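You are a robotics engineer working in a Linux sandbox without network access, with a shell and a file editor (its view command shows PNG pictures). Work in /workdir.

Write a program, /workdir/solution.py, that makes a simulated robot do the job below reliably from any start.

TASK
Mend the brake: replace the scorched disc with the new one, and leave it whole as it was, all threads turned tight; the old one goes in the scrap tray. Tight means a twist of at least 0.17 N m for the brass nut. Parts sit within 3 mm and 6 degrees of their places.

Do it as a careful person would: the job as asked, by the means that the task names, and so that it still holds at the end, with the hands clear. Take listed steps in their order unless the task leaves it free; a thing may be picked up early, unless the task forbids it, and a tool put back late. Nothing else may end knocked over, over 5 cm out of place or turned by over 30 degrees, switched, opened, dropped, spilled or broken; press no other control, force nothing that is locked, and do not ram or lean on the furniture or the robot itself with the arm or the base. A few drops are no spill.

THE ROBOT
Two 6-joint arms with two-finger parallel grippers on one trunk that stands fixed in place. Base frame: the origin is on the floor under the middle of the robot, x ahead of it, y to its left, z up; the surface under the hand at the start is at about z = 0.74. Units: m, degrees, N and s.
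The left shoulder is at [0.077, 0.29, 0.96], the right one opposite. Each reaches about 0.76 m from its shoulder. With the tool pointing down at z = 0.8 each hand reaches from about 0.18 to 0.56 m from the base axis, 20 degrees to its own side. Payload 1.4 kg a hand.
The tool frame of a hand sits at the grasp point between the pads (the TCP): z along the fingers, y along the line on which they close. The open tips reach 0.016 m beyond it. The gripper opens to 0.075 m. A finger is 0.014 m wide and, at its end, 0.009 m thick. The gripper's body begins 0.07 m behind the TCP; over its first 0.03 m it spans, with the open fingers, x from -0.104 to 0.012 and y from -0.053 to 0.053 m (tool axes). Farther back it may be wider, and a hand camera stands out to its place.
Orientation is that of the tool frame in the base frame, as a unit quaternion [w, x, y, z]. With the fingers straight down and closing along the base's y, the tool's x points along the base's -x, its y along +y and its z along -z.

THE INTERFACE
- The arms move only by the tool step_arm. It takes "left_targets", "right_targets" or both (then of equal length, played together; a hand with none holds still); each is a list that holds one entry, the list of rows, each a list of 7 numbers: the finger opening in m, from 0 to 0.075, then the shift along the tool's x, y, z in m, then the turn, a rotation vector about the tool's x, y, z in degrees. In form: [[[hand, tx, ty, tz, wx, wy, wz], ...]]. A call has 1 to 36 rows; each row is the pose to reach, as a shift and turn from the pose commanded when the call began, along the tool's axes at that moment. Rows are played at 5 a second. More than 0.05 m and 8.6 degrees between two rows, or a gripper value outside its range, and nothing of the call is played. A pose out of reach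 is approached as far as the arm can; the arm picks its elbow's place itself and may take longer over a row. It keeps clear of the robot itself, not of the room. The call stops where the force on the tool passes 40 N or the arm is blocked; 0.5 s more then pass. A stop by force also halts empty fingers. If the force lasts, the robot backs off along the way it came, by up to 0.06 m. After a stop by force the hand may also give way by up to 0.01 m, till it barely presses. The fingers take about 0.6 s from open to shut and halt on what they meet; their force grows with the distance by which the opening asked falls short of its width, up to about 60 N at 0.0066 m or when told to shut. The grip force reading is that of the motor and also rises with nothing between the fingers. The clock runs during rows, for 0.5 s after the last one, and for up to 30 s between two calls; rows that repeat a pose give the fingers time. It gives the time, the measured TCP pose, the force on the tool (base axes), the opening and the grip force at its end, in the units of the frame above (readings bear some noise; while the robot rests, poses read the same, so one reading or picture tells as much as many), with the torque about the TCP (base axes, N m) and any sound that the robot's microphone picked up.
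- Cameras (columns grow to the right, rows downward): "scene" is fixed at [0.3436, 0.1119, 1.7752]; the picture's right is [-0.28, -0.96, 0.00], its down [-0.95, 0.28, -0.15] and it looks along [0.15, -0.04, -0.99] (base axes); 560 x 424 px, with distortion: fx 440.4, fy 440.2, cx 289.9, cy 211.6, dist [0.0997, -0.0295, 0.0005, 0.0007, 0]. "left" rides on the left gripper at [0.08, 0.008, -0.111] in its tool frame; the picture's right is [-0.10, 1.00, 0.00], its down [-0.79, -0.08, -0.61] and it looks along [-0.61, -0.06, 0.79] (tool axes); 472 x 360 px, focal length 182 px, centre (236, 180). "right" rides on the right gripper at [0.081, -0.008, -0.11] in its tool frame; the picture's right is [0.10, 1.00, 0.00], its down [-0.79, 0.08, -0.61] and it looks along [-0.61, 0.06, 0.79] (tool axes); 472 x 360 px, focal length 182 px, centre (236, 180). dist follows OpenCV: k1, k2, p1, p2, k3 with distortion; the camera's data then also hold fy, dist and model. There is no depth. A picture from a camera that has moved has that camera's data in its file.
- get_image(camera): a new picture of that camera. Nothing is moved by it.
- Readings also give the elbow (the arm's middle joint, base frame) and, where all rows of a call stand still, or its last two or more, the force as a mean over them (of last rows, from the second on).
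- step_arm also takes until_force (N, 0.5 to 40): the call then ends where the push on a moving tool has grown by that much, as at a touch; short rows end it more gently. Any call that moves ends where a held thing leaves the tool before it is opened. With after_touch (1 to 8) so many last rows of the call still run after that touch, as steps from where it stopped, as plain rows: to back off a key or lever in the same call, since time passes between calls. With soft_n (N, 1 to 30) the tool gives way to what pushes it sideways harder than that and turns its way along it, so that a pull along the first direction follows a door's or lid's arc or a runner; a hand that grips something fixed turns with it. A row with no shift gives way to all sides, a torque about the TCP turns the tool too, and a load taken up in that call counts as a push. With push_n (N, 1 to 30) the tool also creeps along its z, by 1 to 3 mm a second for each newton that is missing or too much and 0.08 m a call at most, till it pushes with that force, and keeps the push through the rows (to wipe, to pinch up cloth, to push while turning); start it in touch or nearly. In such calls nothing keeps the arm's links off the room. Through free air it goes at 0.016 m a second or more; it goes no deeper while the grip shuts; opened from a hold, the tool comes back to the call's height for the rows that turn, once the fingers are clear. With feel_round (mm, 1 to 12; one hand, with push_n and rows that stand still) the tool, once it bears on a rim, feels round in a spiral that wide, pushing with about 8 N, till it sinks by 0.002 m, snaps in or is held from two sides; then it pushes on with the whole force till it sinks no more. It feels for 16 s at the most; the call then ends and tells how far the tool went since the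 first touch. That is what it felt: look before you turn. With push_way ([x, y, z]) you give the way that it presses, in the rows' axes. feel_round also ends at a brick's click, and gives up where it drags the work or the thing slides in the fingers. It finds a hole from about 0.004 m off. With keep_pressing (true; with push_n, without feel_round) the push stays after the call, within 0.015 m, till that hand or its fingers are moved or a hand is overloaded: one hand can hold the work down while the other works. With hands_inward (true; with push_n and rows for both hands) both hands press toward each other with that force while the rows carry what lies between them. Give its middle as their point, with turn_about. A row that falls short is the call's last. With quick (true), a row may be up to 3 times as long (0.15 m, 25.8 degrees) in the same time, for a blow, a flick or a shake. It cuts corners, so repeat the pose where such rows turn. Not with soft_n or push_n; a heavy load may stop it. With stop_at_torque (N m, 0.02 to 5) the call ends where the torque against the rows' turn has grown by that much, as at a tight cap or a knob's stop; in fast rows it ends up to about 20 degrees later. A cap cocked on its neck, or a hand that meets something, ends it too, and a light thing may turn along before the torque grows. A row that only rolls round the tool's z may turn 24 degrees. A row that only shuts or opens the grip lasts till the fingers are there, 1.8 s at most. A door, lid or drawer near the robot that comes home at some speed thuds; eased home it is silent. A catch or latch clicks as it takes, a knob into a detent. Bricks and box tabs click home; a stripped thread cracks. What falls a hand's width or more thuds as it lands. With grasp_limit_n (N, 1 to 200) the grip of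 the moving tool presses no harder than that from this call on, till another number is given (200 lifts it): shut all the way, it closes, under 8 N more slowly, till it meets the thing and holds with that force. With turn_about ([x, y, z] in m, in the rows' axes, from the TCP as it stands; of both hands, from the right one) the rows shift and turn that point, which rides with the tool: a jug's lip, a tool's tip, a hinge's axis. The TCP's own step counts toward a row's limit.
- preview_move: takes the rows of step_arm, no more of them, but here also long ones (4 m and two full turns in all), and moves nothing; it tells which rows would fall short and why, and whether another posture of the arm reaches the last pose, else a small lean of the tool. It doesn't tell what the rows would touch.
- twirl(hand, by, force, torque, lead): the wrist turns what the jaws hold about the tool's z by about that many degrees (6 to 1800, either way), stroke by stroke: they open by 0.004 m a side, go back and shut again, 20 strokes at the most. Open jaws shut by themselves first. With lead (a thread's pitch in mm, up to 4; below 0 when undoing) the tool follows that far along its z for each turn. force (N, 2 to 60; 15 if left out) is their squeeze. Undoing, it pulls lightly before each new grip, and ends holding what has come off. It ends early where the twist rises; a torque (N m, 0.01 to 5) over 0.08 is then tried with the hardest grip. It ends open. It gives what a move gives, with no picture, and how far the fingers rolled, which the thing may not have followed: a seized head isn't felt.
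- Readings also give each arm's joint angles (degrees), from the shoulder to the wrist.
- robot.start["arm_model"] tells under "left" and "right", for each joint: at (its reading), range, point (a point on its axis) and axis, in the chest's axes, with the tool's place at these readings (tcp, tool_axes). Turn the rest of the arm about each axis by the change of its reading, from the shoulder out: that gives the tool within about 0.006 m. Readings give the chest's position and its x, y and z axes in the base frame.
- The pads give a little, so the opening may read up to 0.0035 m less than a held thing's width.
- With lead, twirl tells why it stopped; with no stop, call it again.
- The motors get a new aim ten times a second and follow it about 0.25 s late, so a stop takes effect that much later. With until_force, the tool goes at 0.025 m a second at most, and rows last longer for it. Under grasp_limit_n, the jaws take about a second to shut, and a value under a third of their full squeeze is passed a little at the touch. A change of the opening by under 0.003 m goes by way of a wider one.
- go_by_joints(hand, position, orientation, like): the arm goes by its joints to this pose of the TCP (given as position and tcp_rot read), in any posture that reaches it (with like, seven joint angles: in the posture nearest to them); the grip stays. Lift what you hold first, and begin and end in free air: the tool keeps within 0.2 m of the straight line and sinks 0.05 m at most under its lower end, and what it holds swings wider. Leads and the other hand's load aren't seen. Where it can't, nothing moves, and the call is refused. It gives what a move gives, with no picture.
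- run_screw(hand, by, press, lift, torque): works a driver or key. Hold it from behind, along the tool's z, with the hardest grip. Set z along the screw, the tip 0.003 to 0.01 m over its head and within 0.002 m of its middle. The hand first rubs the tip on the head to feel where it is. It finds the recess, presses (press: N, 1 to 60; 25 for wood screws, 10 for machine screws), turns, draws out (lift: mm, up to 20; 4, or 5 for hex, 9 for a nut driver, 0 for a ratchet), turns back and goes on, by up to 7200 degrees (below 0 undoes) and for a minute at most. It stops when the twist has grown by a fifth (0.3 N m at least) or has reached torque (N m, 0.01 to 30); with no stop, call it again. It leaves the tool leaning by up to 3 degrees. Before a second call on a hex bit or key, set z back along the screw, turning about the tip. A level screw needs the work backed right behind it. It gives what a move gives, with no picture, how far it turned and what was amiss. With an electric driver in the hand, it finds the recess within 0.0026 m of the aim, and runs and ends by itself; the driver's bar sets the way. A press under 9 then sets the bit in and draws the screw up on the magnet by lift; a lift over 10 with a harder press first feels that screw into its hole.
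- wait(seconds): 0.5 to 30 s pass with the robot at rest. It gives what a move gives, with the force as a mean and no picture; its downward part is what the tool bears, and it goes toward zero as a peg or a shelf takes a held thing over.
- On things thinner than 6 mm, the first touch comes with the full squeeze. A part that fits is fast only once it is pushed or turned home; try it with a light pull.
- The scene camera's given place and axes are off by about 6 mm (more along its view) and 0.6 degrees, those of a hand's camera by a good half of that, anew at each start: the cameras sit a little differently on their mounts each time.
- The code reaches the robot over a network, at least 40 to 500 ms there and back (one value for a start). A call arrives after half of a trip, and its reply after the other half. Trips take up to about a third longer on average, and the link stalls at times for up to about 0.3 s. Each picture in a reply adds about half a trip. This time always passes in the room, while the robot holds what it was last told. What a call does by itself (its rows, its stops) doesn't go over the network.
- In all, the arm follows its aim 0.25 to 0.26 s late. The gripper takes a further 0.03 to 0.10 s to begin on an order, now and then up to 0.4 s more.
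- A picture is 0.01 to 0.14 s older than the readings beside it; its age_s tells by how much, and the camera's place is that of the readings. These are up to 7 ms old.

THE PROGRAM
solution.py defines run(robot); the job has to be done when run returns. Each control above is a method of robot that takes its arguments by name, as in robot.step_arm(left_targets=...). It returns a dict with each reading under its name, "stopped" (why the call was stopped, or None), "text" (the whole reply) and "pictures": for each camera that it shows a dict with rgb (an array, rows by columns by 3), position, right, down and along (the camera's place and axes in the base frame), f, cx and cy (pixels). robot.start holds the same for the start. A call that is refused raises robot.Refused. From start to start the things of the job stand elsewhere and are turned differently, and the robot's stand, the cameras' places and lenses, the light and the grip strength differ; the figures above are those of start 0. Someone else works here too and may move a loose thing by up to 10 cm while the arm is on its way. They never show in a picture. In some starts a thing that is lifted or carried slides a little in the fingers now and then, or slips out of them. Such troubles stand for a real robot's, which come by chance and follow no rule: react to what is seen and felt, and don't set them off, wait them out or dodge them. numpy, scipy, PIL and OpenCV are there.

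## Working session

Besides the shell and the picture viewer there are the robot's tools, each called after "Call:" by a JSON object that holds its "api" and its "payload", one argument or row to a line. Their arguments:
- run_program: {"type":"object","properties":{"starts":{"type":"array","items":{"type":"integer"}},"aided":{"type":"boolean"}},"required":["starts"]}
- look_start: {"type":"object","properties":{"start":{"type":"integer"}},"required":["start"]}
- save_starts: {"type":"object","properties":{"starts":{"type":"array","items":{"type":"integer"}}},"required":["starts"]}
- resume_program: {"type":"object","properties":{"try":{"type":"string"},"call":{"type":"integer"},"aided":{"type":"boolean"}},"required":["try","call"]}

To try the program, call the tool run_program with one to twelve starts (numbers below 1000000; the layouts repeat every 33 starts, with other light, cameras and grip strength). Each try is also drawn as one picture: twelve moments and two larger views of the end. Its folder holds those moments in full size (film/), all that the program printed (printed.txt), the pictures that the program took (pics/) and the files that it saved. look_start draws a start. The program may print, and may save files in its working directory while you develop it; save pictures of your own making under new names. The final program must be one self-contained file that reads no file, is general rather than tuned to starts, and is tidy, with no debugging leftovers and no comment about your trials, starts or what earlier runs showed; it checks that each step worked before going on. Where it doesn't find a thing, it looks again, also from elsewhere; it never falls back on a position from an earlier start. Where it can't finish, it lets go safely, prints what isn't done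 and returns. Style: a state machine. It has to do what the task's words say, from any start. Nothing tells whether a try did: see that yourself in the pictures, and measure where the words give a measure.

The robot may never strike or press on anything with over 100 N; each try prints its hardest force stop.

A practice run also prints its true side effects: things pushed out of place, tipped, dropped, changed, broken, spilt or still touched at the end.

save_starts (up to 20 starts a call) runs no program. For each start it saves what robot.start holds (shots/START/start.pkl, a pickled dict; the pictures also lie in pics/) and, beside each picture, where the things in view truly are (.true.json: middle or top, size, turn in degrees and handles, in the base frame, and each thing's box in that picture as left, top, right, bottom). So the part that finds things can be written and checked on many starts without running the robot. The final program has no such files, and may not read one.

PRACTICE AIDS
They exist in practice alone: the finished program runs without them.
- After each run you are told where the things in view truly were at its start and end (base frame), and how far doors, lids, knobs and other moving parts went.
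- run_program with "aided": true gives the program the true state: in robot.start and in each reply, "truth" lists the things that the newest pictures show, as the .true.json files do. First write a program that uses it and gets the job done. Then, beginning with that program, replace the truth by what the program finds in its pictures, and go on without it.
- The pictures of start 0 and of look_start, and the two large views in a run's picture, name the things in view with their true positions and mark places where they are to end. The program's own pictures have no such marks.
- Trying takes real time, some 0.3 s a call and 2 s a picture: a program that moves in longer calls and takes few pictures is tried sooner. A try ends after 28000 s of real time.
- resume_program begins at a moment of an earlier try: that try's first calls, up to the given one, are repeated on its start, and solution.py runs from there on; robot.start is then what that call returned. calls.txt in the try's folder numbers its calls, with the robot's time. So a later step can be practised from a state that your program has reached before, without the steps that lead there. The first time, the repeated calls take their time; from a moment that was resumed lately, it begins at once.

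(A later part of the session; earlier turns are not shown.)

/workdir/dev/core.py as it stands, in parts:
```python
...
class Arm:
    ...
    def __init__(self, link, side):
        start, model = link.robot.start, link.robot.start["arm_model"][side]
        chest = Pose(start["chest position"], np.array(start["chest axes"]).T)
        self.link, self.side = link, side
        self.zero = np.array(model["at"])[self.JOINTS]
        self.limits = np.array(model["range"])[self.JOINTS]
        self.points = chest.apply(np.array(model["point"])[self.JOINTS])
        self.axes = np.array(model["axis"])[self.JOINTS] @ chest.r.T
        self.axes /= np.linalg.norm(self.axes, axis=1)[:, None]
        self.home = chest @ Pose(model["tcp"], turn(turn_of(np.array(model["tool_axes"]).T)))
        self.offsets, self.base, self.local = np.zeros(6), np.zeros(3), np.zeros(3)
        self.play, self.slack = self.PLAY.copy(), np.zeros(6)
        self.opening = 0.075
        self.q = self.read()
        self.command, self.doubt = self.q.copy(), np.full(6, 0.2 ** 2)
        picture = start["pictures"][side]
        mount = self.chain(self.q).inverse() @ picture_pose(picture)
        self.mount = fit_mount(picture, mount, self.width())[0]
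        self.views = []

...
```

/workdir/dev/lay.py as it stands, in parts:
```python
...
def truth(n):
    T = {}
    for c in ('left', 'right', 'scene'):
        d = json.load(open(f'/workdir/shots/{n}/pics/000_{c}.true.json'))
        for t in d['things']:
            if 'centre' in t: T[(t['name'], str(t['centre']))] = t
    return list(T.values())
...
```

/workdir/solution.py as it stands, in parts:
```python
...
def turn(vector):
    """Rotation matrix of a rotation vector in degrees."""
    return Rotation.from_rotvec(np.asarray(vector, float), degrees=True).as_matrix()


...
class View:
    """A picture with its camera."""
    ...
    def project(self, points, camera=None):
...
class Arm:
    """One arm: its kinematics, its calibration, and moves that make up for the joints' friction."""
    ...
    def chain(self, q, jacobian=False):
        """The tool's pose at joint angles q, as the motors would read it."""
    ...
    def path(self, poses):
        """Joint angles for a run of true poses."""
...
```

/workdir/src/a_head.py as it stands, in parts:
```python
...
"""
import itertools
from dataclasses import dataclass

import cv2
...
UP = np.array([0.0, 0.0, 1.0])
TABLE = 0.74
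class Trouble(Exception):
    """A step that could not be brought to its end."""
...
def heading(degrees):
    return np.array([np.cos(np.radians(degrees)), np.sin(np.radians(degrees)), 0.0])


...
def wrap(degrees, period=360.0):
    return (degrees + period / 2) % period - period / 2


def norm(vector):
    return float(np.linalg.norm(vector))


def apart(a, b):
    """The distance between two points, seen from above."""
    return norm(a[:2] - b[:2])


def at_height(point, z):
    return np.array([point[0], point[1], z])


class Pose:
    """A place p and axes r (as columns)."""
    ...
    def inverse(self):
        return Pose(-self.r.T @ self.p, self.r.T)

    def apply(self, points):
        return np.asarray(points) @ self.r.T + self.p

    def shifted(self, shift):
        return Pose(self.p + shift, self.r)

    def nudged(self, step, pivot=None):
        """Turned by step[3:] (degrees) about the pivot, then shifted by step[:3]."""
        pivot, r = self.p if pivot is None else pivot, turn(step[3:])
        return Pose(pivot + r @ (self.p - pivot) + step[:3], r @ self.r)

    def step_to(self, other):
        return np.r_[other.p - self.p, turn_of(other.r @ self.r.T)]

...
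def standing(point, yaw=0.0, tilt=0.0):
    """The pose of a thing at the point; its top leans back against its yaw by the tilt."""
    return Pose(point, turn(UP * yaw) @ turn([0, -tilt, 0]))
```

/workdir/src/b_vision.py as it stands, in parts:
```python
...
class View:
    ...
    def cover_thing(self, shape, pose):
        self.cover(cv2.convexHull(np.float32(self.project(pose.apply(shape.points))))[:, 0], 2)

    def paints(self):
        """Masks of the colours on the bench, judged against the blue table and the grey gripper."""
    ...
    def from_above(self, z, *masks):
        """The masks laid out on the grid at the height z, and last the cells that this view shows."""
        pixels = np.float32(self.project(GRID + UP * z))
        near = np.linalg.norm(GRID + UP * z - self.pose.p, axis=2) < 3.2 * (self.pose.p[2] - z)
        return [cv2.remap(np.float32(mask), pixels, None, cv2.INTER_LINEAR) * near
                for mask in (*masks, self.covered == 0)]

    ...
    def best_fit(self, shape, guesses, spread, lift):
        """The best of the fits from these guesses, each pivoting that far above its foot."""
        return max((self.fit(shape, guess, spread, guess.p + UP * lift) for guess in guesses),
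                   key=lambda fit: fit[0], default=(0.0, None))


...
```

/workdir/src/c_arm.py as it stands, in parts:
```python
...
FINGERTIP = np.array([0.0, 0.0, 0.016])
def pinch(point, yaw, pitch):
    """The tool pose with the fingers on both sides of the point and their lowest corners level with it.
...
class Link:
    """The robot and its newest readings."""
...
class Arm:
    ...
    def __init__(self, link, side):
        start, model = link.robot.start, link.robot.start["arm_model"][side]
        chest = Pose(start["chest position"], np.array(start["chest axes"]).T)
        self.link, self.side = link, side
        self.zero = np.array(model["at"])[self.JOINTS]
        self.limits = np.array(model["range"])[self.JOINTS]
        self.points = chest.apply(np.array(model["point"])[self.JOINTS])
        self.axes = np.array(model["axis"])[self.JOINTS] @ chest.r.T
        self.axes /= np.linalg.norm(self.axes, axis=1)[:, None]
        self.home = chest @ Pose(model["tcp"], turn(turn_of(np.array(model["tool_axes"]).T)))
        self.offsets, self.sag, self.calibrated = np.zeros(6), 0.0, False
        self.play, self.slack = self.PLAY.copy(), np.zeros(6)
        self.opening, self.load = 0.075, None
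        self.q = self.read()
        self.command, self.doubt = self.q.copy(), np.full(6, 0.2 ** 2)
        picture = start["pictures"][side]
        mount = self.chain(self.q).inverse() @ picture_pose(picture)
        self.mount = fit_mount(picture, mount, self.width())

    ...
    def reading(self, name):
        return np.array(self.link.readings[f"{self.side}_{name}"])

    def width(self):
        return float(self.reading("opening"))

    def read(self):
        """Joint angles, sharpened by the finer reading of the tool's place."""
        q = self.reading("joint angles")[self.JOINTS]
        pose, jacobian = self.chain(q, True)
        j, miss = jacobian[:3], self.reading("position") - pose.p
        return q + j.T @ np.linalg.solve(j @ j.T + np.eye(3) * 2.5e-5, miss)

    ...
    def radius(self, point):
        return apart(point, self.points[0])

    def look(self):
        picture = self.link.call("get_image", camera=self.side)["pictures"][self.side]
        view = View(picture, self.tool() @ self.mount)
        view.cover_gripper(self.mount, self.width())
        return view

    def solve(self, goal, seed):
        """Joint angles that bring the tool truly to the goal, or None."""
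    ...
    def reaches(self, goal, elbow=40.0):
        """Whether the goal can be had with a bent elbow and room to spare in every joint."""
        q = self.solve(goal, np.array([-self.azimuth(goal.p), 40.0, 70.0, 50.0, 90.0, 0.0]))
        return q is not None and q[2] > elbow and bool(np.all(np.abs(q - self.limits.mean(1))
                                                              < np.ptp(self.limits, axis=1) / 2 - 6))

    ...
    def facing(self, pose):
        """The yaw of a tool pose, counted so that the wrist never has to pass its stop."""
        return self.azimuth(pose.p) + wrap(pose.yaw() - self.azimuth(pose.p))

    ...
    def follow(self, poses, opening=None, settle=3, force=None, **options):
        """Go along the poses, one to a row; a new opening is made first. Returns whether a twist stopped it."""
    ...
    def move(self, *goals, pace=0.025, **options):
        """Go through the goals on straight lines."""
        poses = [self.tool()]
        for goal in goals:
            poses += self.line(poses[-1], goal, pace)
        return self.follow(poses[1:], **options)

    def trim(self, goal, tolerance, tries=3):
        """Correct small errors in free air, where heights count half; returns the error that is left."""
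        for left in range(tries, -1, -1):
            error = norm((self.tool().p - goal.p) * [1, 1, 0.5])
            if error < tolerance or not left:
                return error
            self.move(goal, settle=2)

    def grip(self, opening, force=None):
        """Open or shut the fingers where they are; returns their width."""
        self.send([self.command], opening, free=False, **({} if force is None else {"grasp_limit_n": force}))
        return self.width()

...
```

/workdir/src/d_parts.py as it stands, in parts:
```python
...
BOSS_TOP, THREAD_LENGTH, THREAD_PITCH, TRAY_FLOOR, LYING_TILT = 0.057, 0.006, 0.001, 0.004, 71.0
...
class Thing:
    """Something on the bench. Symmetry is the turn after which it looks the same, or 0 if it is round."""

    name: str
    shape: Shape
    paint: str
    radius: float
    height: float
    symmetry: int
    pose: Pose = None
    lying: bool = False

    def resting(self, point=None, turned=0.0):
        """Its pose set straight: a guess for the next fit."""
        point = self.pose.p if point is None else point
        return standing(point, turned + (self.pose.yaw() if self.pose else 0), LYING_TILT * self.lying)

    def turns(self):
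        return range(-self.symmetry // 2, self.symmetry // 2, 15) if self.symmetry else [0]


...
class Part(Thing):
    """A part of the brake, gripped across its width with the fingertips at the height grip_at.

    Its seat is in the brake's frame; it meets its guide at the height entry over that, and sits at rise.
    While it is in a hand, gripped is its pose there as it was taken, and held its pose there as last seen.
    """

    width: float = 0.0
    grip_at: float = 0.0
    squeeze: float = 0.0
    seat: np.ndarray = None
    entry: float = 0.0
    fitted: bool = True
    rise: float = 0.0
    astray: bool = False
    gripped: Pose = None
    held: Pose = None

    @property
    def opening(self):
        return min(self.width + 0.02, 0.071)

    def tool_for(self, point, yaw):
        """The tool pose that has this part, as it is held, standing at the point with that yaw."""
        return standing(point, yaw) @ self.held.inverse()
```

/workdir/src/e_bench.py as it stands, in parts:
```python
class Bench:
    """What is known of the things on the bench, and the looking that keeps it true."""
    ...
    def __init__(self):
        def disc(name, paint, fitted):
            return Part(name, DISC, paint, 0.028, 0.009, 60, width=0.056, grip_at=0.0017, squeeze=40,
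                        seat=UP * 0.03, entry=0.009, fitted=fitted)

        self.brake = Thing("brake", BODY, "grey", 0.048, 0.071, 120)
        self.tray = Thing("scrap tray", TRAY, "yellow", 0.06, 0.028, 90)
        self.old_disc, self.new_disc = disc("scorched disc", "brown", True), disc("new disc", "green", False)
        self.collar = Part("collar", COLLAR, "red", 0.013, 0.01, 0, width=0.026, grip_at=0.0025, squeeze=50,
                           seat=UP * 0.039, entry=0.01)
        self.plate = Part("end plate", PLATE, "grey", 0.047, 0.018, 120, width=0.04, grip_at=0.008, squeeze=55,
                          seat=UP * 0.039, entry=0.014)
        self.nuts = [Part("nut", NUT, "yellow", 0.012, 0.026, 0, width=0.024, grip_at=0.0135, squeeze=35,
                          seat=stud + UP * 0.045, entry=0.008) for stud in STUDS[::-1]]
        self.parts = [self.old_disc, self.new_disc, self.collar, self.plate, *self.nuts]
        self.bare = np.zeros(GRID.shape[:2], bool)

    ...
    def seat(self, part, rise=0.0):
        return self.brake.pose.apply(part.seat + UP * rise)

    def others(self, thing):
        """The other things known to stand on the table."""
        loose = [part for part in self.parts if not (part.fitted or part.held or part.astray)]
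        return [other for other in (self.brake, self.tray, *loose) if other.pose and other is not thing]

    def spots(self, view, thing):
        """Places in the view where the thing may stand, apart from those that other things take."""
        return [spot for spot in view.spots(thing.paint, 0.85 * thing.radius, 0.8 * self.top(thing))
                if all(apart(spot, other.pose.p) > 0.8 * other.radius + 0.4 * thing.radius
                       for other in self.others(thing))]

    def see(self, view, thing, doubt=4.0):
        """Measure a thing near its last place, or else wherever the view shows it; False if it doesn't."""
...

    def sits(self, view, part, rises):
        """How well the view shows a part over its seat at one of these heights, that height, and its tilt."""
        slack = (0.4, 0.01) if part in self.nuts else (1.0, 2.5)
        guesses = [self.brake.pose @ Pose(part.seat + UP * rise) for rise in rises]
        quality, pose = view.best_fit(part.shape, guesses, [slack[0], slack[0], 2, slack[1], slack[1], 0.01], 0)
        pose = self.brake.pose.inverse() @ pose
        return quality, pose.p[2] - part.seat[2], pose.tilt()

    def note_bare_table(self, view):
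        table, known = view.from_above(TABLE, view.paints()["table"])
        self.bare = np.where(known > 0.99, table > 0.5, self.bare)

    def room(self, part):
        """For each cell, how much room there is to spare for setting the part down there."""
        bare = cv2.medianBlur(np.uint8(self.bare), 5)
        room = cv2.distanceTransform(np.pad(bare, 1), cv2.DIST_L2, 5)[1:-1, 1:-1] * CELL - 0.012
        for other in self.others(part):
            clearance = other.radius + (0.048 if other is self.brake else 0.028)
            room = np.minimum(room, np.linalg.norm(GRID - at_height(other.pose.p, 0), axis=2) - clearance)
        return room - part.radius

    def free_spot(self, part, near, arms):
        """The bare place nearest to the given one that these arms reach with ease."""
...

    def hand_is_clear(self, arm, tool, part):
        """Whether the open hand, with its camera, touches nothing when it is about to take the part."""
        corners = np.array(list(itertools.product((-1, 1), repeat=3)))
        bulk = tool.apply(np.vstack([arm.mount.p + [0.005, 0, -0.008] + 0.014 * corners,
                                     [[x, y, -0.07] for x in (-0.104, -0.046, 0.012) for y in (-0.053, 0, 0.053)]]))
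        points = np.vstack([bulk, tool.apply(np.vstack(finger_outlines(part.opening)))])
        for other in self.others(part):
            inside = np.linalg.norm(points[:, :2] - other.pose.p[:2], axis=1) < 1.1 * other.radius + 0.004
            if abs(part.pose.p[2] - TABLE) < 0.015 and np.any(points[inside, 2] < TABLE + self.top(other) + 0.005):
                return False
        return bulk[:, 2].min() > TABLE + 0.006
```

View /workdir/pics/card.png

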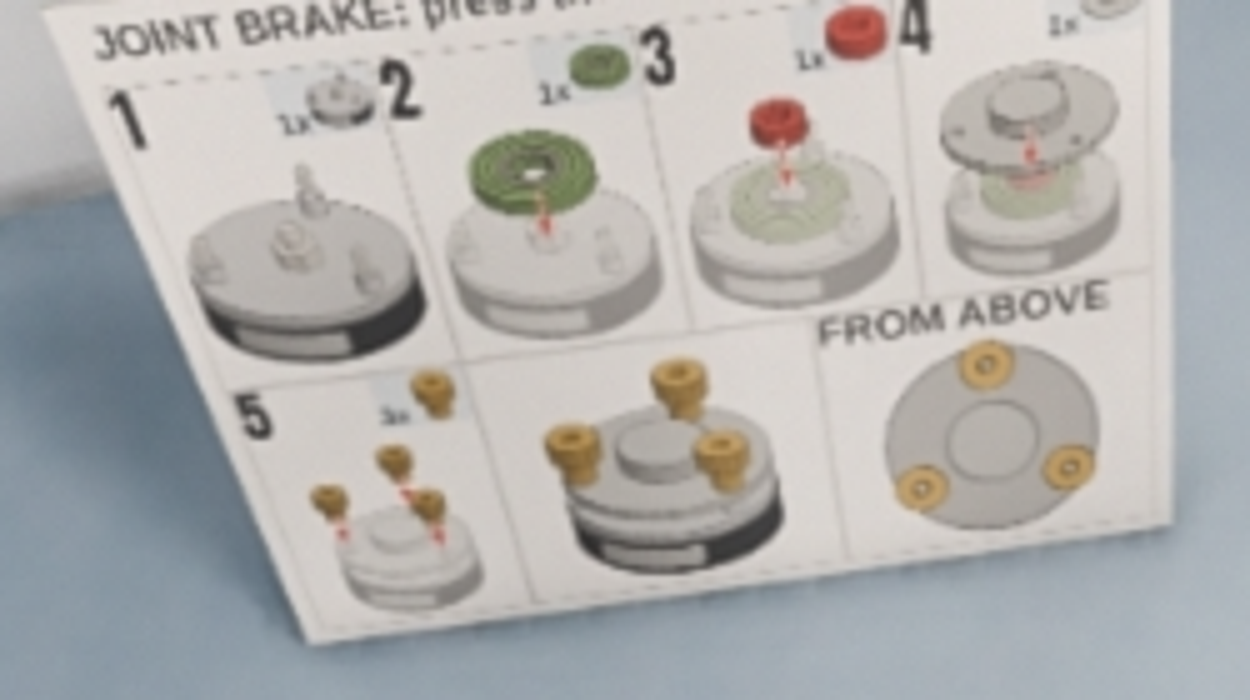

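```bash
cd /workdir && python3 - <<'E'
import re
p='src/c_arm.py'; s=open(p).read()
s=s.replace("""        q = self.solve(goal, np.array([-self.azimuth(goal.p), 40.0, 70.0, 50.0, 90.0, 0.0]))
""","""        q = self.solve(goal, np.array([self.azimuth(goal.p) * self.axes[0][2], 40.0, 70.0, 50.0, 90.0, 0.0]))
""")
s=s.replace("self.opening, self.load = 0.075, None","self.opening = 0.075")
open(p,'w').write(s)

p='src/d_parts.py'; s=open(p).read()
s=s.replace("""    pose: Pose = None
    lying: bool = False
""","""    pose: Pose = None
    lying: bool = False
    astray: bool = False
""")
s=s.replace("""    rise: float = 0.0
    astray: bool = False
""","""    rise: float = 0.0
    tight: bool = True
""")
s=s.replace('''        """The tool pose that has this part, as it is held, standing at the point with that yaw."""
        return standing(point, yaw) @ self.held.inverse()
''','''        """The tool pose, facing that yaw, that has this part standing at the point as it is held."""
        tool = self.held.inverse()
        return standing(point, yaw - tool.yaw()) @ tool
''')
open(p,'w').write(s)

p='src/e_bench.py'; s=open(p).read()
s=s.replace('''        self.bare = np.zeros''','''        self.things = [self.brake, self.tray, *self.parts]
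        self.brake.astray = self.tray.astray = self.new_disc.astray = True
        self.bare = np.zeros''')
s=s.replace('''        loose = [part for part in self.parts if not (part.fitted or part.held or part.astray)]
        return [other for other in (self.brake, self.tray, *loose) if other.pose and other is not thing]
''','''        loose = [part for part in self.parts if not (part.fitted or part.held)]
        return [other for other in (self.brake, self.tray, *loose) if not other.astray and other is not thing]

    def scrapped(self):
        disc = self.old_disc
        return not (disc.fitted or disc.held or disc.astray) and apart(disc.pose.p, self.tray.pose.p) < 0.04
''')
s=s.replace('''    def sits(self''','''    def discover(self, view, thing):
        """Look for a thing anywhere on the table in this view."""
        for spot in self.spots(view, thing):
            guesses = [standing(spot, turned) for turned in thing.turns()]
            spread = [8, 8, 1.5, 0.5, 0.5, 8 if thing.symmetry else 0.01]
            quality, pose = view.best_fit(self.shape(thing), guesses, spread, self.top(thing))
            if quality > self.GOOD:
                thing.pose, thing.astray = pose, False
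                return True
        return False

    def sits(self''')
s=s.replace('''    def hand_is_clear(self, arm, tool, part):
        """Whether the open hand, with its camera, touches nothing when it is about to take the part."""''','''    def hand_is_clear(self, arm, tool, part):
        """Whether the open hand, with its camera, touches nothing else when it stands round the part."""''')
s=s.replace('''        for other in self.others(part):
            inside = np.linalg.norm(points[:, :2] - other.pose.p[:2], axis=1) < 1.1 * other.radius + 0.004
            if abs(part.pose.p[2] - TABLE) < 0.015 and np.any(points[inside, 2] < TABLE + self.top(other) + 0.005):
                return False''','''        for other in self.others(part):
            under = apart(tool.apply(FINGERTIP), other.pose.p) < other.radius
            inside = np.linalg.norm(points[:, :2] - other.pose.p[:2], axis=1) < 1.1 * other.radius + 0.004
            if not under and np.any(points[inside, 2] < TABLE + self.top(other) + 0.005):
                return False''')
open(p,'w').write(s)
E
cat > src/f_hand.py <<'E'


# ---------------------------------------------------------------- handling

WORK_PITCHES, STEEP_PITCHES = (24, 28, 32, 36), (40, 44, 48)


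class Hand(Arm):
    """An arm at work on the bench: it looks at things, and takes, carries, sets down and fits the parts."""

    CLEAR = TABLE + 0.085
    VIEWS = ((0.085, 0, 16), (0.045, 0, 16), (0.03, -50, 18), (0.03, -90, 14), (0.03, 0, 30), (0.03, 50, 18),
             (0.03, 90, 14))

    def __init__(self, link, side, bench):
        super().__init__(link, side)
        self.bench, self.load, self.resting = bench, None, False

    def raised(self, pose):
        """The pose, lifted till the hand and its load pass over everything on the bench."""
        lows = [pose.apply(FINGERTIP)[2] - 0.005, pose.apply(self.mount.p)[2] - 0.02]
        if self.load:
            lows.append((pose @ self.load.held).p[2])
        return pose.shifted(UP * max(0.0, self.CLEAR - min(lows)))

    def go(self, goal, **options):
        """Travel to the goal, over the top of things unless it is close by."""
        here, self.resting = self.tool(), False
        if apart(here.p, goal.p) < 0.012 and abs(self.facing(goal) - self.facing(here)) < 10:
            self.move(goal, pace=0.01, **options)
        else:
            self.move(*[self.raised(here)] * 2, *[self.raised(goal)] * 2, goal, **options)

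    def withdraw(self):
        self.move(self.raised(self.tool()), pace=0.012)

    def rest(self):
        if not self.resting:
            way = 0 if self.side == "left" else -35
            self.go(pinch(at_height(self.points[0] + 0.2 * heading(way), 0.965), way, 0))
            self.resting = True

    def viewpoint(self, point, swing=0.0, pitch=16.0):
        """A pose over the point, drawn in toward the shoulder as far as the arm's reach asks."""
        azimuth = self.azimuth(point)
        poses = [pinch(point - back * heading(azimuth), azimuth + swing, pitch) for back in np.arange(0, 0.3, 0.01)]
        return next((pose for pose in poses if self.reaches(pose, 45)), poses[-1])

    def calibrate_on(self, thing, spot):
        """Look at a thing from several sides and fit the arm's errors; False if it isn't at the spot."""
        bench, sightings, miss = self.bench, [], np.inf
        shape, top, pose = bench.shape(thing), bench.top(thing), standing(spot)
        for height, swing, pitch in self.VIEWS:
            self.go(self.raised(self.viewpoint(at_height(pose.p, TABLE + top + height), swing, pitch)), opening=0.075)
            view, guesses, spread = self.look(), [pose], [5, 5, 4, 1.5, 1.5, 3]
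            if not sightings:
                places = [place for place in bench.spots(view, thing) if apart(place, spot) < 0.1][:2] or [spot]
                guesses = [standing(place + UP * lift, turned) for place in places for turned in thing.turns()
                           for lift in (-0.006, 0.006)]
                spread = [8, 8, 8, 3, 3, 8]
            quality, seen = view.best_fit(shape, [view.best_fit(shape, guesses, spread, top)[1]], spread, top)
            if quality > bench.GOOD:
                sightings.append((self.q, self.slack.copy(), seen.inverse() @ self.tool()))
                pose, miss = self.calibrate(sightings, seen)
            elif not sightings:
                return False
        self.calibrated = len(sightings) >= 4 and miss < 1.5
        if self.calibrated:
            thing.pose, thing.astray = pose, False
        else:
            self.offsets, self.sag = np.zeros(6), 0.0
        return self.calibrated

    def watch(self, thing=None, needed=True):
        """Take a picture and measure the load and the thing in it; returns the view."""
        view = self.look()
        if self.load:
            self.measure_load(view)
        if thing and not self.bench.see(view, thing) and needed:
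            thing.astray = True
            raise Trouble(f"the {thing.name} is not where it was")
        return view

    def measure_load(self, view):
        """Measure how the load sits in the fingers, also if it has slid, and leave it out of the view."""
        part, tool = self.load, self.tool()
        if abs(self.width() - part.width) > 0.006:
            raise Trouble(f"the {part.name} has left the fingers")
        pivot, keyed = tool.apply(FINGERTIP), 1.0 if part.symmetry else 0.01
        quality, pose = view.fit(part.shape, tool @ part.gripped, [1.5, 1.5, 0.6, 0.7, 0.7, 1.5 * keyed], pivot)
        guesses = [tool @ part.gripped.shifted(slide) for slide in (0 * UP, 0.005 * UP)]
        slid = view.best_fit(part.shape, guesses, [4, 4, 4, 5, 5, 5 * keyed], part.grip_at)
        if slid[0] > quality + 0.08:
            quality, pose = slid
            part.gripped = tool.inverse() @ pose
        if quality > self.bench.FAIR:
            part.held = tool.inverse() @ pose
        view.cover_thing(part.shape, tool @ part.held)

    def locate(self, part):
        """Measure where a part is, on the brake or on the table."""
        self.watch(self.bench.brake if part.fitted else part)
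        return self.bench.place(part)

    def stance(self, part, point, pitches, keyed=False):
        """The easiest yaw and pitch for standing round the part at the point, or None.

        Keyed, the hand faces the part in a way that lets the fingers pass between the brake's studs.
        """
        azimuth = self.azimuth(point)
        yaws = [azimuth + swing for swing in (0, 20, -20, 40, -40, 60, -60)]
        if part.fitted:
            yaws = [self.work_yaw()]
        elif keyed and part.symmetry:
            swings = wrap(part.pose.yaw() + 60 - azimuth, part.symmetry) + part.symmetry * np.arange(-1, 2)
            yaws = [azimuth + swing for swing in sorted(swings, key=abs) if abs(swing) < 75]
        for pitch, yaw in itertools.product(pitches, yaws):
            tool = pinch(point + UP * part.grip_at, yaw, pitch)
            if self.reaches(tool) and self.bench.hand_is_clear(self, tool, part):
                return yaw, pitch
        return None

    def work_yaw(self):
        """The yaw at the brake in which one stud is straight behind the fingers."""
        brake = self.bench.brake.pose
        ahead = self.azimuth(brake.p) - 10
        return ahead + wrap(brake.yaw() + 60 - ahead, 120)

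    def take(self, part, pitches, keyed=False):
        """Pick a part up from the table or off the brake."""
        point = self.bench.place(part)
        for attempt in range(5):
            stance = self.stance(part, point, pitches, keyed)
            if not stance:
                raise Trouble(f"the {part.name} cannot be taken where it is")
            hover = pinch(point + UP * (part.grip_at + 0.03), *stance)
            if attempt and norm(self.tool().step_to(hover) / [0.008, 0.008, 0.008, 8, 8, 8]) < 1:
                break
            self.go(hover, opening=part.opening)
            point = self.locate(part)
        else:
            raise Trouble(f"the {part.name} does not keep its place")
        self.move(pinch(point + UP * (part.grip_at + 0.012), *stance), pace=0.008)
        if apart(point, self.locate(part)) > 0.01:
            raise Trouble(f"the {part.name} was moved")
        goal = pinch(self.bench.place(part) + UP * part.grip_at, *stance)
        self.move(goal, pace=0.005)
        self.trim(goal, 0.0012, 2)
        self.locate(part)
        self.grip_checked(part, part.squeeze)
        self.hold(part, standing(self.bench.place(part), (self.bench.brake if part.fitted else part).pose.yaw()))
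        self.move(self.tool().shifted(UP * (part.entry + 0.004)), pace=0.003, free=False)
        self.withdraw()
        self.watch()

    def grip_checked(self, part, force):
        if abs(self.grip(0.0, force) + 0.001 - part.width) > 0.004:
            raise Trouble(f"the fingers did not close on the {part.name}")

    def hold(self, part, pose):
        """Note that the part, which stood at this pose, is now the hand's load."""
        held = self.tool().inverse() @ pose
        part.gripped = part.held = Pose(held.p * [1, 0, 1], held.r)
        self.load, part.fitted, part.tight = part, False, False

    def let_go(self):
        """Open the fingers a little round the load, which stays where it is."""
        part = self.load
        part.pose = self.tool() @ part.held
        self.grip(min(part.opening, part.width + 0.012))
        self.load = part.held = part.gripped = None

    def set_down(self, point):
        """Stand the load at the point, over which the hand has to be, and see that it stays there."""
        part, yaw = self.load, self.facing(self.tool())
        self.move(part.tool_for(point + UP * 0.006, yaw), pace=0.008)
        self.trim(part.tool_for(point + UP * 0.006, yaw), 0.002, 1)
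        self.move(part.tool_for(point - UP * 0.002, yaw), pace=0.003, free=False)
        self.let_go()
        part.pose = standing(at_height(part.pose.p, point[2]), part.pose.yaw())
        self.move(self.tool().shifted(UP * 0.035), pace=0.008, opening=self.opening)
        self.grip(part.opening)
        self.watch(part)

    def carry_over(self, point, height):
        part = self.load
        pitch = 180 - part.held.inverse().tilt()
        stance = self.stance(part, point, [pitch])
        if not stance:
            raise Trouble(f"the {part.name} cannot be set down there")
        self.go(part.tool_for(point + UP * height, stance[0]))

    def park(self, near, hands):
        """Set the load down on bare table near a point, within easy reach of these hands."""
        for _ in range(3):
            spot = self.bench.free_spot(self.load, near, hands)
            self.carry_over(spot, 0.04)
            self.bench.note_bare_table(self.watch(), spot)
            if apart(self.bench.free_spot(self.load, spot, hands), spot) < 0.008:
                return self.set_down(spot)
        raise Trouble(f"the table is not bare where the {self.load.name} was to go")

    def put_in_tray(self):
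        tray = self.bench.tray
        for _ in range(3):
            aim = tray.pose.p
            self.carry_over(aim + UP * TRAY_FLOOR, 0.055)
            self.watch(tray)
            if apart(aim, tray.pose.p) < 0.008:
                return self.set_down(tray.pose.p + UP * TRAY_FLOOR)
        raise Trouble("the scrap tray does not keep its place")

    def over_seat(self, rise, yaw=None, offset=0.0):
        """The tool pose that has the load at that height over its seat; without a yaw, keyed to the brake."""
        part, bench = self.load, self.bench
        if yaw is None:
            yaw = self.work_yaw()
            if part.symmetry:
                yaw += wrap(bench.brake.pose.yaw() + part.held.inverse().yaw() - yaw, part.symmetry)
        return part.tool_for(bench.seat(part, rise) + offset, yaw)

    def load_rise(self):
        return (self.tool() @ self.load.held).p[2] - self.bench.seat(self.load)[2]

    def approach_seat(self, yaw=None):
        """Bring the load over its seat, well above the studs."""
        for _ in range(4):
            goal = self.over_seat(self.load.entry + 0.02, yaw)
            self.go(goal)
            self.watch(self.bench.brake)
            if apart(goal.p, self.over_seat(self.load.entry + 0.02, yaw).p) < 0.005:
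                return self.trim(self.over_seat(self.load.entry + 0.02, yaw), 0.0015, 2)
        raise Trouble("the brake does not keep its place")

    def aim_at_seat(self, yaw=None, offset=0.0):
        """Hold the load just over its guide, by eye."""
        rise = self.load.entry + 0.003
        self.move(self.over_seat(rise, yaw, offset), pace=0.006)
        self.watch(self.bench.brake, needed=False)
        self.trim(self.over_seat(rise, yaw, offset), 0.0007)

    def insert(self):
        """Slip the load onto its guide: set it on lightly, wriggle, and try a little aside if it doesn't sink."""
        part = self.load
        self.approach_seat()
        ring_of = [0.0012 * heading(angle) for angle in (0, 120, 240, 60, 180, 300)]
        for offset in [0 * UP, 0 * UP] + ring_of + [2 * offset for offset in ring_of]:
            self.aim_at_seat(offset=offset)
            goal = self.over_seat(part.entry - 0.004, offset=offset)
            self.move(goal, pace=0.002, free=False)
            if self.load_rise() > part.entry - 0.003:
                axis = self.bench.seat(part)
                twists = [goal.nudged(np.r_[0, 0, 0, UP * angle], axis) for angle in (2, 4, 1, -2, -4, -2, 0)]
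                self.follow(twists, force=-UP * 1.5)
            if self.load_rise() < part.entry - 0.003:
                return
        raise Trouble(f"the {part.name} does not go on")

    def press_home(self, forces):
        """Push the load down to its seat with rising force, and ease off; returns whether it clicked."""
        for force in forces:
            self.move(self.tool().shifted(-UP * max(self.load_rise(), 0)), pace=0.002, force=-UP * force)
            clicked = "click" in self.link.text
            if clicked:
                break
        self.ease()
        return clicked

    def ease(self):
        """Take the force off the tool."""
        self.follow([self.tool()], settle=2, free=False)
E
cat > src/g_nuts.py <<'E'


class Spanner:
    """Turns one nut with a hand's fingers, stroke by stroke, in the widest swing that the arm has there."""

    RUN_GRIP, HARD_GRIP, SEAT_TORQUE, TIGHT_TORQUE = 25, 200, 0.1, 0.24

    def __init__(self, hand, nut):
        self.hand, self.nut, self.bench = hand, nut, hand.bench
        point = self.bench.seat(nut, nut.grip_at)
        azimuth, sweeps = hand.azimuth(point), []
        for pitch in range(12, 40, 4):
            halves = [len(list(itertools.takewhile(
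                lambda swing: hand.reaches(pinch(point, azimuth + way * swing, pitch)), range(5, 105, 5)))) * 5
                for way in (-1, 1)]
            sweeps.append((sum(halves) - 3 * pitch if sum(halves) > 40 else -np.inf, pitch, *halves))
        score, self.pitch, below, above = max(sweeps)
        if score == -np.inf:
            raise Trouble("a nut is out of reach")
        self.low, self.high = azimuth - below, azimuth + above
        self.brisk = hand.radius(point) < 0.5

    def point(self):
        """Where the fingertips go: round the nut's head, and over the plate's boss."""
        return self.bench.seat(self.nut, max(BOSS_TOP + 0.0025 - self.nut.seat[2], self.nut.rise + 0.0125))

    def swing(self, last, step, start=None, climb=0.0, hump=0.0, **options):
        """Swing round the nut to that yaw, in steps of so many degrees; returns whether a twist stopped it."""
        first, start = self.hand.facing(self.hand.tool()), self.point() if start is None else start
        shares = np.linspace(0, 1, int(np.ceil(max(abs(last - first) / step, 1))) + 1)[1:]
        heights = climb * shares + hump * np.minimum(1, 2 * np.sin(np.pi * shares))
        poses = [pinch(start + UP * height, first + share * (last - first), self.pitch)
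                 for share, height in zip(shares, heights)]
        return self.hand.follow(poses, **options, **({"quick": True} if step > 8 else {}))

    def stand_round(self, yaw):
        """Bring the open fingers round the nut at that yaw, and measure how high the nut stands."""
        hand, nut = self.hand, self.nut
        if norm(hand.tool().apply(FINGERTIP) - self.point()) < 0.012:
            self.swing(yaw, 14 if self.brisk else 7, hump=0.008, opening=nut.opening)
        else:
            for _ in range(3):
                point = self.point()
                hand.go(pinch(point + UP * 0.025, yaw, self.pitch), opening=nut.opening)
                hand.watch(self.bench.brake)
                if apart(point, self.point()) < 0.006:
                    break
            hand.move(pinch(self.point(), yaw, self.pitch), pace=0.008)
        quality, rise, _ = self.bench.sits(hand.watch(self.bench.brake), nut, [nut.rise])
        if quality > self.bench.FAIR and abs(rise - nut.rise) > 0.0015:
            nut.rise = float(np.clip((rise + nut.rise) / 2, 1e-4, nut.entry))
        if hand.trim(pinch(self.point(), yaw, self.pitch), 0.002) > 0.005:
            raise Trouble("the fingers do not come round the nut")

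    def stroke(self, last, step, press=0.0, **options):
        """Turn the gripped nut to that yaw and count its rise; returns whether a twist stopped it."""
        hand, nut = self.hand, self.nut
        first, force = hand.facing(hand.tool()), -UP * press if press else None
        if press:
            hand.follow([pinch(self.point(), first, self.pitch)], settle=1, force=force)
        stopped = self.swing(last, step, climb=(last - first) / 360 * THREAD_PITCH, settle=1, free=False, force=force,
                             **options)
        if hand.width() < nut.width - 0.005:
            raise Trouble("the fingers lost the nut")
        nut.rise = max(1e-4, nut.rise + (hand.facing(hand.tool()) - first) / 360 * THREAD_PITCH)
        if press and not stopped:
            hand.ease()
        return stopped

    def comes_off(self):
        """Pull lightly at the gripped nut: True if it follows, else the hand is back where it was."""
        hand, start = self.hand, self.hand.tool()
        for pull in (0.007, 0.011, 0.015, 0.019):
            hand.move(start.shifted(UP * pull), free=False, settle=2)
            if hand.tool().p[2] > start.p[2] + 0.007:
                return True
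            if hand.reading("wrist_force")[2] < -6 and hand.tool().p[2] < start.p[2] + 0.004:
                break
        hand.move(start, free=False, settle=1)
        return False

    def leave(self):
        self.hand.grip(self.nut.opening)
        self.hand.withdraw()

    def undo(self):
        """Unscrew the nut till it is the hand's load."""
        hand, nut = self.hand, self.nut
        for count in range(int(2 * 360 * THREAD_LENGTH / THREAD_PITCH / (self.high - self.low))):
            self.stand_round(self.low)
            if nut.tight or (count % 5 == 4 and nut.rise < 0.002):
                hand.grip_checked(nut, self.HARD_GRIP)
                self.stroke(self.low + 30, 5, press=12)
                nut.tight = False
            self.stroke(self.high, 14 if self.brisk else 7, opening=0.0, grasp_limit_n=self.RUN_GRIP)
            if nut.rise > THREAD_LENGTH - 0.0002:
                hand.grip(0.0, nut.squeeze)
                held = hand.tool().inverse() @ standing(self.bench.seat(nut, THREAD_LENGTH))
                if self.comes_off():
                    hand.hold(nut, hand.tool() @ held)
                    hand.withdraw()
                    hand.watch(self.bench.brake)
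                    return
                nut.rise = min(nut.rise, THREAD_LENGTH)
        raise Trouble("a nut does not come off")

    def start(self):
        """Set the held nut on its stud and turn it till the thread has taken it."""
        hand, nut = self.hand, self.nut
        hand.approach_seat(self.high)
        for offset in [0 * UP] * 2 + [0.0015 * heading(angle) for angle in (0, 120, 240)]:
            hand.aim_at_seat(self.high, offset)
            hand.move(hand.over_seat(THREAD_LENGTH, self.high, offset), pace=0.002, force=-UP * 3)
            yaws = np.linspace(self.high, self.low, int((self.high - self.low) / 7) + 2)[1:]
            hand.follow([hand.over_seat(THREAD_LENGTH, yaw, offset) for yaw in yaws], settle=1, force=-UP * 3)
            if hand.load_rise() < nut.entry + 0.001 and not self.comes_off():
                hand.let_go()
                nut.fitted, nut.rise = True, THREAD_LENGTH - (self.high - self.low) / 360 * THREAD_PITCH
                return
            hand.move(*[hand.over_seat(nut.entry + 0.012, yaw) for yaw in (self.low, self.high)])
        raise Trouble("a nut does not take the thread")

    def run_down(self):
        """Screw the nut down till it bears on the plate."""
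        hand, nut, travel = self.hand, self.nut, (self.high - self.low) / 360 * THREAD_PITCH
        for _ in range(int(2 * THREAD_LENGTH / travel)):
            self.stand_round(self.high)
            near = nut.rise - travel < 0.0008
            hand.grip_checked(nut, 40 if near else self.RUN_GRIP)
            step = 14 if self.brisk and not near else 7
            if self.stroke(self.low, step, press=8 * near, stop_at_torque=self.SEAT_TORQUE) and nut.rise < 0.001:
                nut.rise = 0.0
                return self.leave()
        raise Trouble("a nut does not come down on the plate")

    def tighten(self):
        """Turn the nut tight with the hardest grip, pressing the brake on the table meanwhile."""
        hand, nut, first = self.hand, self.nut, (self.low + self.high) / 2 + 15
        self.stand_round(first)
        hand.grip_checked(nut, self.HARD_GRIP)
        nut.tight = self.stroke(first - 24, 1.5, press=14, stop_at_torque=self.TIGHT_TORQUE)
        self.leave()
        if not nut.tight:
            raise Trouble("a nut did not come tight")
        nut.rise = 0.0
E
cat > src/h_job.py <<'E'


# ---------------------------------------------------------------- the job

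class Job:
    """The state machine: each state is one step with one thing, and the bench tells which is due."""

    LOOKOUTS = ((0.40, 0.10, -10), (0.34, 0.27, 0), (0.42, -0.05, -30), (0.27, 0.12, -20))
    MOST_TRIES = 7

    def __init__(self, robot):
        self.link, self.bench = Link(robot), Bench()
        self.left, self.right = self.hands = [Hand(self.link, side, self.bench) for side in ("left", "right")]
        self.mapped = self.inspected = False

    def due(self):
        """The states still to be gone through, in their order, each with its thing."""
        bench = self.bench
        states = [(self.calibrate, bench.brake, not self.left.calibrated), (self.map, bench.brake, not self.mapped)]
        states += [(self.search, thing, thing.astray) for thing in bench.things]
        if bench.old_disc.fitted:
            states += [(self.unscrew, nut, nut.fitted) for nut in bench.nuts]
            states += [(self.take_off, part, part.fitted) for part in (bench.plate, bench.collar)]
        states += [(self.scrap, bench.old_disc, not bench.scrapped())]
        states += [(self.fit, part, not part.fitted) for part in (bench.new_disc, bench.collar, bench.plate)]
        for nut in bench.nuts[::-1]:
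            states += [(self.start, nut, not nut.fitted), (self.run_down, nut, nut.rise > 0.0005)]
        states += [(self.tighten, nut, not nut.tight) for nut in bench.nuts]
        states += [(self.inspect, bench.brake, not self.inspected)]
        return [(state, thing) for state, thing, due in states if due]

    def run(self):
        tries = Counter()
        while self.due():
            state, thing = self.due()[0]
            tries[state, thing] += 1
            if tries[state, thing] > self.MOST_TRIES:
                break
            self.attempt(state, thing)
        self.attempt(self.finish, self.bench.brake)
        left = [f"{state.__name__.replace('_', ' ')}: {thing.name}" for state, thing in self.due()]
        print("Not done: " + "; ".join(left) if left else "The brake is mended.")

    def attempt(self, state, thing):
        try:
            state(thing)
        except (Trouble, self.link.robot.Refused) as trouble:
            print(f"{state.__name__}: {trouble}")
            for hand in self.hands:
                self.recover(hand)

    def recover(self, hand):
        """Get a hand empty and clear of the work after a step that went wrong."""
        for _ in range(3):
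            try:
                part = hand.load
                if part and abs(hand.width() - part.width) > 0.006:
                    hand.let_go()
                    part.astray = True
                if not hand.load and hand.opening == 0:
                    hand.grip(min(hand.width() + 0.012, 0.075))
                if not hand.resting:
                    hand.withdraw()
                if hand.load:
                    hand.park(self.parking(), {hand, self.left})
                return
            except (Trouble, self.link.robot.Refused) as trouble:
                print(f"recover: {trouble}")

    def use(self, hand):
        """Give the bench to one hand."""
        (self.right if hand is self.left else self.left).rest()
        if hand is self.right and not hand.calibrated and not hand.calibrate_on(self.bench.tray, self.bench.tray.pose.p):
            self.bench.tray.astray = True
            raise Trouble("the right hand does not find the scrap tray")
        return hand

    def parking(self):
        return self.bench.brake.pose.p + [-0.03, 0.13, 0]

    def overviews(self):
        """Views of the table from the left hand, from one lookout after the other."""
        hand = self.use(self.left)
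        for x, y, yaw in self.LOOKOUTS:
            hand.go(pinch(np.array([x, y, 0.965]), yaw, 0), opening=0.075)
            yield hand.look()

    def calibrate(self, brake):
        for view in self.overviews():
            if any(self.left.calibrate_on(brake, spot) for spot in self.bench.spots(view, brake)[:2]):
                return
        raise Trouble("the brake is not in sight")

    def map(self, _):
        for view in self.overviews():
            self.bench.note_bare_table(view)
            for thing in self.bench.things:
                if thing.astray:
                    self.bench.discover(view, thing)
        self.mapped = True

    def search(self, thing):
        for view in self.overviews():
            self.bench.note_bare_table(view)
            if self.bench.discover(view, thing):
                return
        raise Trouble(f"the {thing.name} is not in sight")

    def unscrew(self, nut):
        Spanner(self.use(self.left), nut).undo()
        self.left.park(self.parking(), [self.left])

    def take_off(self, part):
        self.use(self.left).take(part, WORK_PITCHES)
        self.left.park(self.parking(), [self.left])

    def pass_on(self, part, to):
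        """Have whichever hand can take the part set it down within easy reach of the hand given."""
        for pitches, hand in itertools.product((WORK_PITCHES, STEEP_PITCHES), self.hands):
            if hand.stance(part, self.bench.place(part), pitches):
                self.use(hand).take(part, pitches)
                middle = (hand.points[0] + to.points[0]) / 2
                near = self.parking() if hand is to is self.left else middle + [0.36, 0, 0]
                return hand.park(near, {hand, to})
        raise Trouble(f"the {part.name} is out of reach")

    def scrap(self, disc):
        floor = self.bench.tray.pose.p + UP * TRAY_FLOOR
        for hand in self.hands[:1] if disc.fitted else self.hands:
            pitches = [pitch for pitch in WORK_PITCHES
                       if hand.reaches(pinch(floor, hand.azimuth(floor), pitch), 45)]
            if hand.stance(disc, self.bench.place(disc), pitches):
                self.use(hand).take(disc, pitches)
                return hand.put_in_tray()
        self.pass_on(disc, min(self.hands, key=lambda hand: hand.radius(floor)))

    def fetch(self, part, pitches):
        """Have the left hand take a loose part in a way that suits its seat."""
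        if not self.left.stance(part, part.pose.p, pitches, keyed=True):
            self.pass_on(part, self.left)
        self.use(self.left).take(part, pitches, keyed=True)

    def fit(self, part):
        hand, bench = self.left, self.bench
        self.fetch(part, WORK_PITCHES)
        hand.insert()
        clicked = hand.press_home((6, 10, 15, 20, 26) if part is bench.collar else (4,))
        hand.let_go()
        part.fitted, part.rise = True, 0.0
        hand.move(hand.tool().shifted(UP * 0.03), pace=0.008)
        quality, rise, tilt = bench.sits(hand.watch(bench.brake), part, (0, part.entry / 2, part.entry))
        if quality < bench.FAIR or rise > 0.002 or tilt > 4:
            raise Trouble(f"the {part.name} is not on its seat")

    def start(self, nut):
        spanner = Spanner(self.left, nut)
        self.fetch(nut, [spanner.pitch])
        spanner.start()

    def run_down(self, nut):
        Spanner(self.use(self.left), nut).run_down()

    def tighten(self, nut):
        Spanner(self.use(self.left), nut).tighten()

    def inspect(self, brake):
        hand = self.use(self.left)
        hand.go(hand.viewpoint(brake.pose.p + UP * 0.11), opening=0.075)
        hand.watch(brake)
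        self.inspected = True

    def finish(self, _):
        for hand in self.hands:
            hand.rest()


def run(robot):
    Job(robot).run()
E
python3 - <<'E'
p='/workdir/src/a_head.py'; s=open(p).read()
s=s.replace("import itertools\n","import itertools\nfrom collections import Counter\n"); open(p,'w').write(s)
p='/workdir/src/e_bench.py'; s=open(p).read()
s=s.replace('''    def others(self''','''    def place(self, part):
        return self.seat(part, part.rise) if part.fitted else part.pose.p

    def others(self''')
s=s.replace('''    def note_bare_table(self, view):
        table, known = view.from_above(TABLE, view.paints()["table"])
        self.bare = np.where(known > 0.99, table > 0.5, self.bare)
''','''    def note_bare_table(self, view, near=None):
        """Enter what the view shows in the map of the bare table, all of it or just round a point."""
        table, known = view.from_above(TABLE, view.paints()["table"])
        if near is not None:
            known *= np.linalg.norm(GRID - at_height(near, 0), axis=2) < 0.07
        self.bare = np.where(known > 0.99, table > 0.5, self.bare)
''')
open(p,'w').write(s)
E
cat > dev/build.sh <<'E'
#!/bin/sh
cd /workdir; cat src/*.py > dev/core.py; cat dev/core.py "$@" > solution.py; python3 -m py_compile solution.py; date
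E
dev/build.sh; wc -l solution.py; python3 -c "import pyflakes" 2>&1
```

```text
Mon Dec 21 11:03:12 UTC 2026
1377 solution.py
Traceback (most recent call last):
  File "<string>", line 1, in <module>
    import pyflakes
ModuleNotFoundError: No module named 'pyflakes'
```

```bash
cd /workdir && cat > dev/mock.py <<'E'
"""Offline logic check: ideal arms with friction, ideal vision, simple contacts."""
import sys, os, pickle, importlib.util, numpy as np, time
sys.path.insert(0, '/workdir/dev'); from lay import truth
spec = importlib.util.spec_from_file_location('sol', os.environ.get('SOL', '/workdir/solution.py')); os.makedirs('/tmp/mock', exist_ok=True); os.chdir('/tmp/mock')
S = importlib.util.module_from_spec(spec); sys.modules['sol'] = S; spec.loader.exec_module(S)
from sol import UP, TABLE, Pose, standing, apart, wrap, norm
rng = np.random.default_rng(0)
class W: pass
class Obj:
    def __init__(s, name, shape, paint, pose, width=0, height=0, sym=0): s.__dict__.update(locals()); s.rise = None
def world(n):
    T = {t['name']: t for t in truth(n)}
    P = lambda name, dy: standing(S.at_height(np.array(T[name]['centre']), TABLE), T[name]['yaw'] + dy)
    B = P('brake body', 90); at = lambda p: B @ Pose(p)
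    W.brake, W.tray = Obj('brake', None, 'grey', B, sym=120), Obj('tray', S.TRAY, 'yellow', P('scrap tray', 0), sym=90)
    W.parts = [Obj('new', S.DISC, 'green', P('new disc', 90), .056, .009, 60), Obj('old', S.DISC, 'brown', at(UP * .03), .056, .009, 60),
               Obj('collar', S.COLLAR, 'red', at(UP * .039), .026, .01), Obj('plate', S.PLATE, 'grey', at(UP * .039), .04, .018, 120)]
    for st in S.STUDS: o = Obj('nut', S.NUT, 'yellow', at(st + UP * .045), .024, .026); o.rise = 0; W.parts.append(o)
    W.all = [W.brake, W.tray] + W.parts
def fit(self, shape, guess, spread, pivot, reaches=None):
    if not shape.solids: return .6, guess
    c = [o for o in W.all if o.shape is shape] or [W.brake]; o = min(c, key=lambda o: norm(o.pose.p - guess.p))
    d = wrap(o.pose.yaw() - guess.yaw(), o.sym) if o.sym else 0
    if norm(o.pose.p - guess.p) > .015 or abs(d) > 12: return .2, guess
    return .6, standing(o.pose.p + rng.normal(size=3) * .0002, guess.yaw() + d)
def spots(self, paint, radius, height):
    out = []
    for o in W.all:
        u = self.project(o.pose.p); r = {'tray': .051, 'brake': .041, 'plate': .04}.get(o.name, o.width * .425)
        if o.paint == paint and abs(r - radius) < .004 and o.pose.p[2] < .75 and 20 < u[0] < 450 and 10 < u[1] < 300: out.append(S.at_height(o.pose.p + rng.normal(size=3) * .003, TABLE))
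    return out
def bare(self, view, near=None):
    G = S.GRID; b = W.brake.pose.p; m = (G[..., 0] > b[0] - .15) & (G[..., 0] < b[0] + .2) & (G[..., 1] < b[1] + .38)
    for o in W.all:
        if o.pose.p[2] < .75: m &= np.hypot(G[..., 0] - o.pose.p[0], G[..., 1] - o.pose.p[1]) > {'tray': .07, 'brake': .06, 'plate': .047}.get(o.name, o.width / 2)
    self.bare = m
S.View.fit, S.View.spots, S.Bench.note_bare_table = fit, spots, bare
def support(o):
    p = o.pose.p
    if apart(p, W.brake.pose.p) < .06: return TABLE + {'new': .03, 'old': .03, 'collar': .039, 'plate': .039, 'nut': .051}[o.name]
    return TABLE + (.004 if apart(p, W.tray.pose.p) < .05 else 0)
class Robot:
    class Refused(Exception): pass
    def __init__(s, n):
        s.start = pickle.load(open(f'/workdir/shots/{n}/start.pkl', 'rb')); s.o = dict(s.start); s.calls = s.pics = 0
        s.arms = {h: S.Arm(S.Link(s), h) for h in ('left', 'right')}; s.C = {h: a.chain(a.q) for h, a in s.arms.items()}; s.held = {h: None for h in s.arms}; s.pitches = set()
    def step_arm(s, **kw):
        o = dict(s.o); o['text'] = ''; o['stopped'] = None; s.calls += 1
        for h, a in s.arms.items():
            if h + '_targets' not in kw: continue
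            rows = np.array(kw[h + '_targets'][0]); assert len(rows) <= 36; C = s.C[h]; last = C; k = 3 if kw.get('quick') else 1; F = 0
            for r in rows:
                P = C @ Pose(r[1:4], S.turn(r[4:])); d = last.step_to(P); assert norm(d[:3]) < .05 * k and norm(d[3:]) < 8.6 * k and 0 <= r[0] <= .075; last = P
                T0 = a.chain(a.q); tip = T0.apply(S.FINGERTIP)
                if r[0] > .01: s.held[h] = None
                elif not s.held[h]:
                    c = [x for x in W.parts if apart(x.pose.p, tip) < .008 and -.001 < tip[2] - x.pose.p[2] < x.height]
                    if c: x = max(c, key=lambda x: x.pose.p[2]); s.held[h] = x, T0.inverse() @ x.pose; s.pitches.add((h[0], x.name, round(180 - T0.tilt())))
                    else: print('   MISSED GRIP', tip)
                qc = a.solve(P, a.command); assert qc is not None, P.p
                a.command = qc; a.q = np.clip(a.q, qc - a.FRICTION, qc + a.FRICTION); T = a.chain(a.q); F = 0
                if s.held[h]:
                    x, rel = s.held[h]; x.pose = T @ rel; dy = wrap(T.yaw() - T0.yaw())
                    if x.name == 'nut' and x.rise is None and dy < -2 and apart(x.pose.p, W.brake.pose.p) < .06 and x.pose.p[2] < .7915: x.rise = .006
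                    if x.rise is not None:
                        x.rise += dy / 360e3
                        if x.rise < 0: x.rise = 0; o['stopped'] = 'torque' if 'stop_at_torque' in kw else None; assert o['stopped'] or dy > -2
                        if x.rise > .006: x.rise = None
                    dz = max(0, support(x) - x.pose.p[2]) if x.rise is None else TABLE + .045 + x.rise - x.pose.p[2]
                    if dz: F = dz * 700 - 3; a.q = a.solve(T.shifted(UP * dz), a.q); x.pose = x.pose.shifted(UP * dz)
                    if x.rise is not None: x.pose = W.brake.pose @ Pose(min(S.STUDS, key=lambda st: apart(W.brake.pose.apply(st), x.pose.p)) + UP * (.045 + x.rise))
                    if x.name == 'collar' and F > 8: o['text'] = 'heard: click'
                if o['stopped']: last = a.chain(a.q); a.command = a.q; break
            s.C[h] = last; q = np.zeros(7); q[a.JOINTS] = a.q
            o[h + '_joint angles'] = list(q); o[h + '_position'] = list(a.chain(a.q).p); o[h + '_opening'] = s.held[h][0].width - .0015 if s.held[h] else rows[-1][0]; o['clock'] = round(o['clock'] + .7 + .2 * len(rows), 1)
            o[h + '_wrist_force'] = [0, 0, F]; o[h + '_moment'] = [0, 0, .3 if o['stopped'] else 0]
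        s.o = o; return o
    def get_image(s, camera): s.pics += 1; return {'text': '', 'pictures': s.start['pictures']}
for n in map(int, sys.argv[1:]):
    world(n); t = time.time(); R = Robot(n); print('start', n, end=' '); S.run(R)
    print('   clock', R.o['clock'], 'calls', R.calls, 'pics', R.pics, 'cpu %.0f' % (time.time() - t), sorted(R.pitches), flush=True)
E
export OMP_NUM_THREADS=1; python3 dev/mock.py 14 2>&1 | tail -30
```

```text
start 14 calibrate: the left arm does not reach [0.4   0.1   0.981]
calibrate: the left arm does not reach [0.4   0.1   0.981]
calibrate: the left arm does not reach [0.4   0.1   0.981]
calibrate: the left arm does not reach [0.4   0.1   0.981]
calibrate: the left arm does not reach [0.4   0.1   0.981]
calibrate: the left arm does not reach [0.4   0.1   0.981]
calibrate: the left arm does not reach [0.4   0.1   0.981]
Not done: calibrate: brake; map: brake; search: brake; search: scrap tray; search: new disc; unscrew: nut; unscrew: nut; unscrew: nut; take off: end plate; take off: collar; scrap: scorched disc; fit: new disc; inspect: brake
   clock 18.1 calls 9 pics 0 cpu 1 []
```

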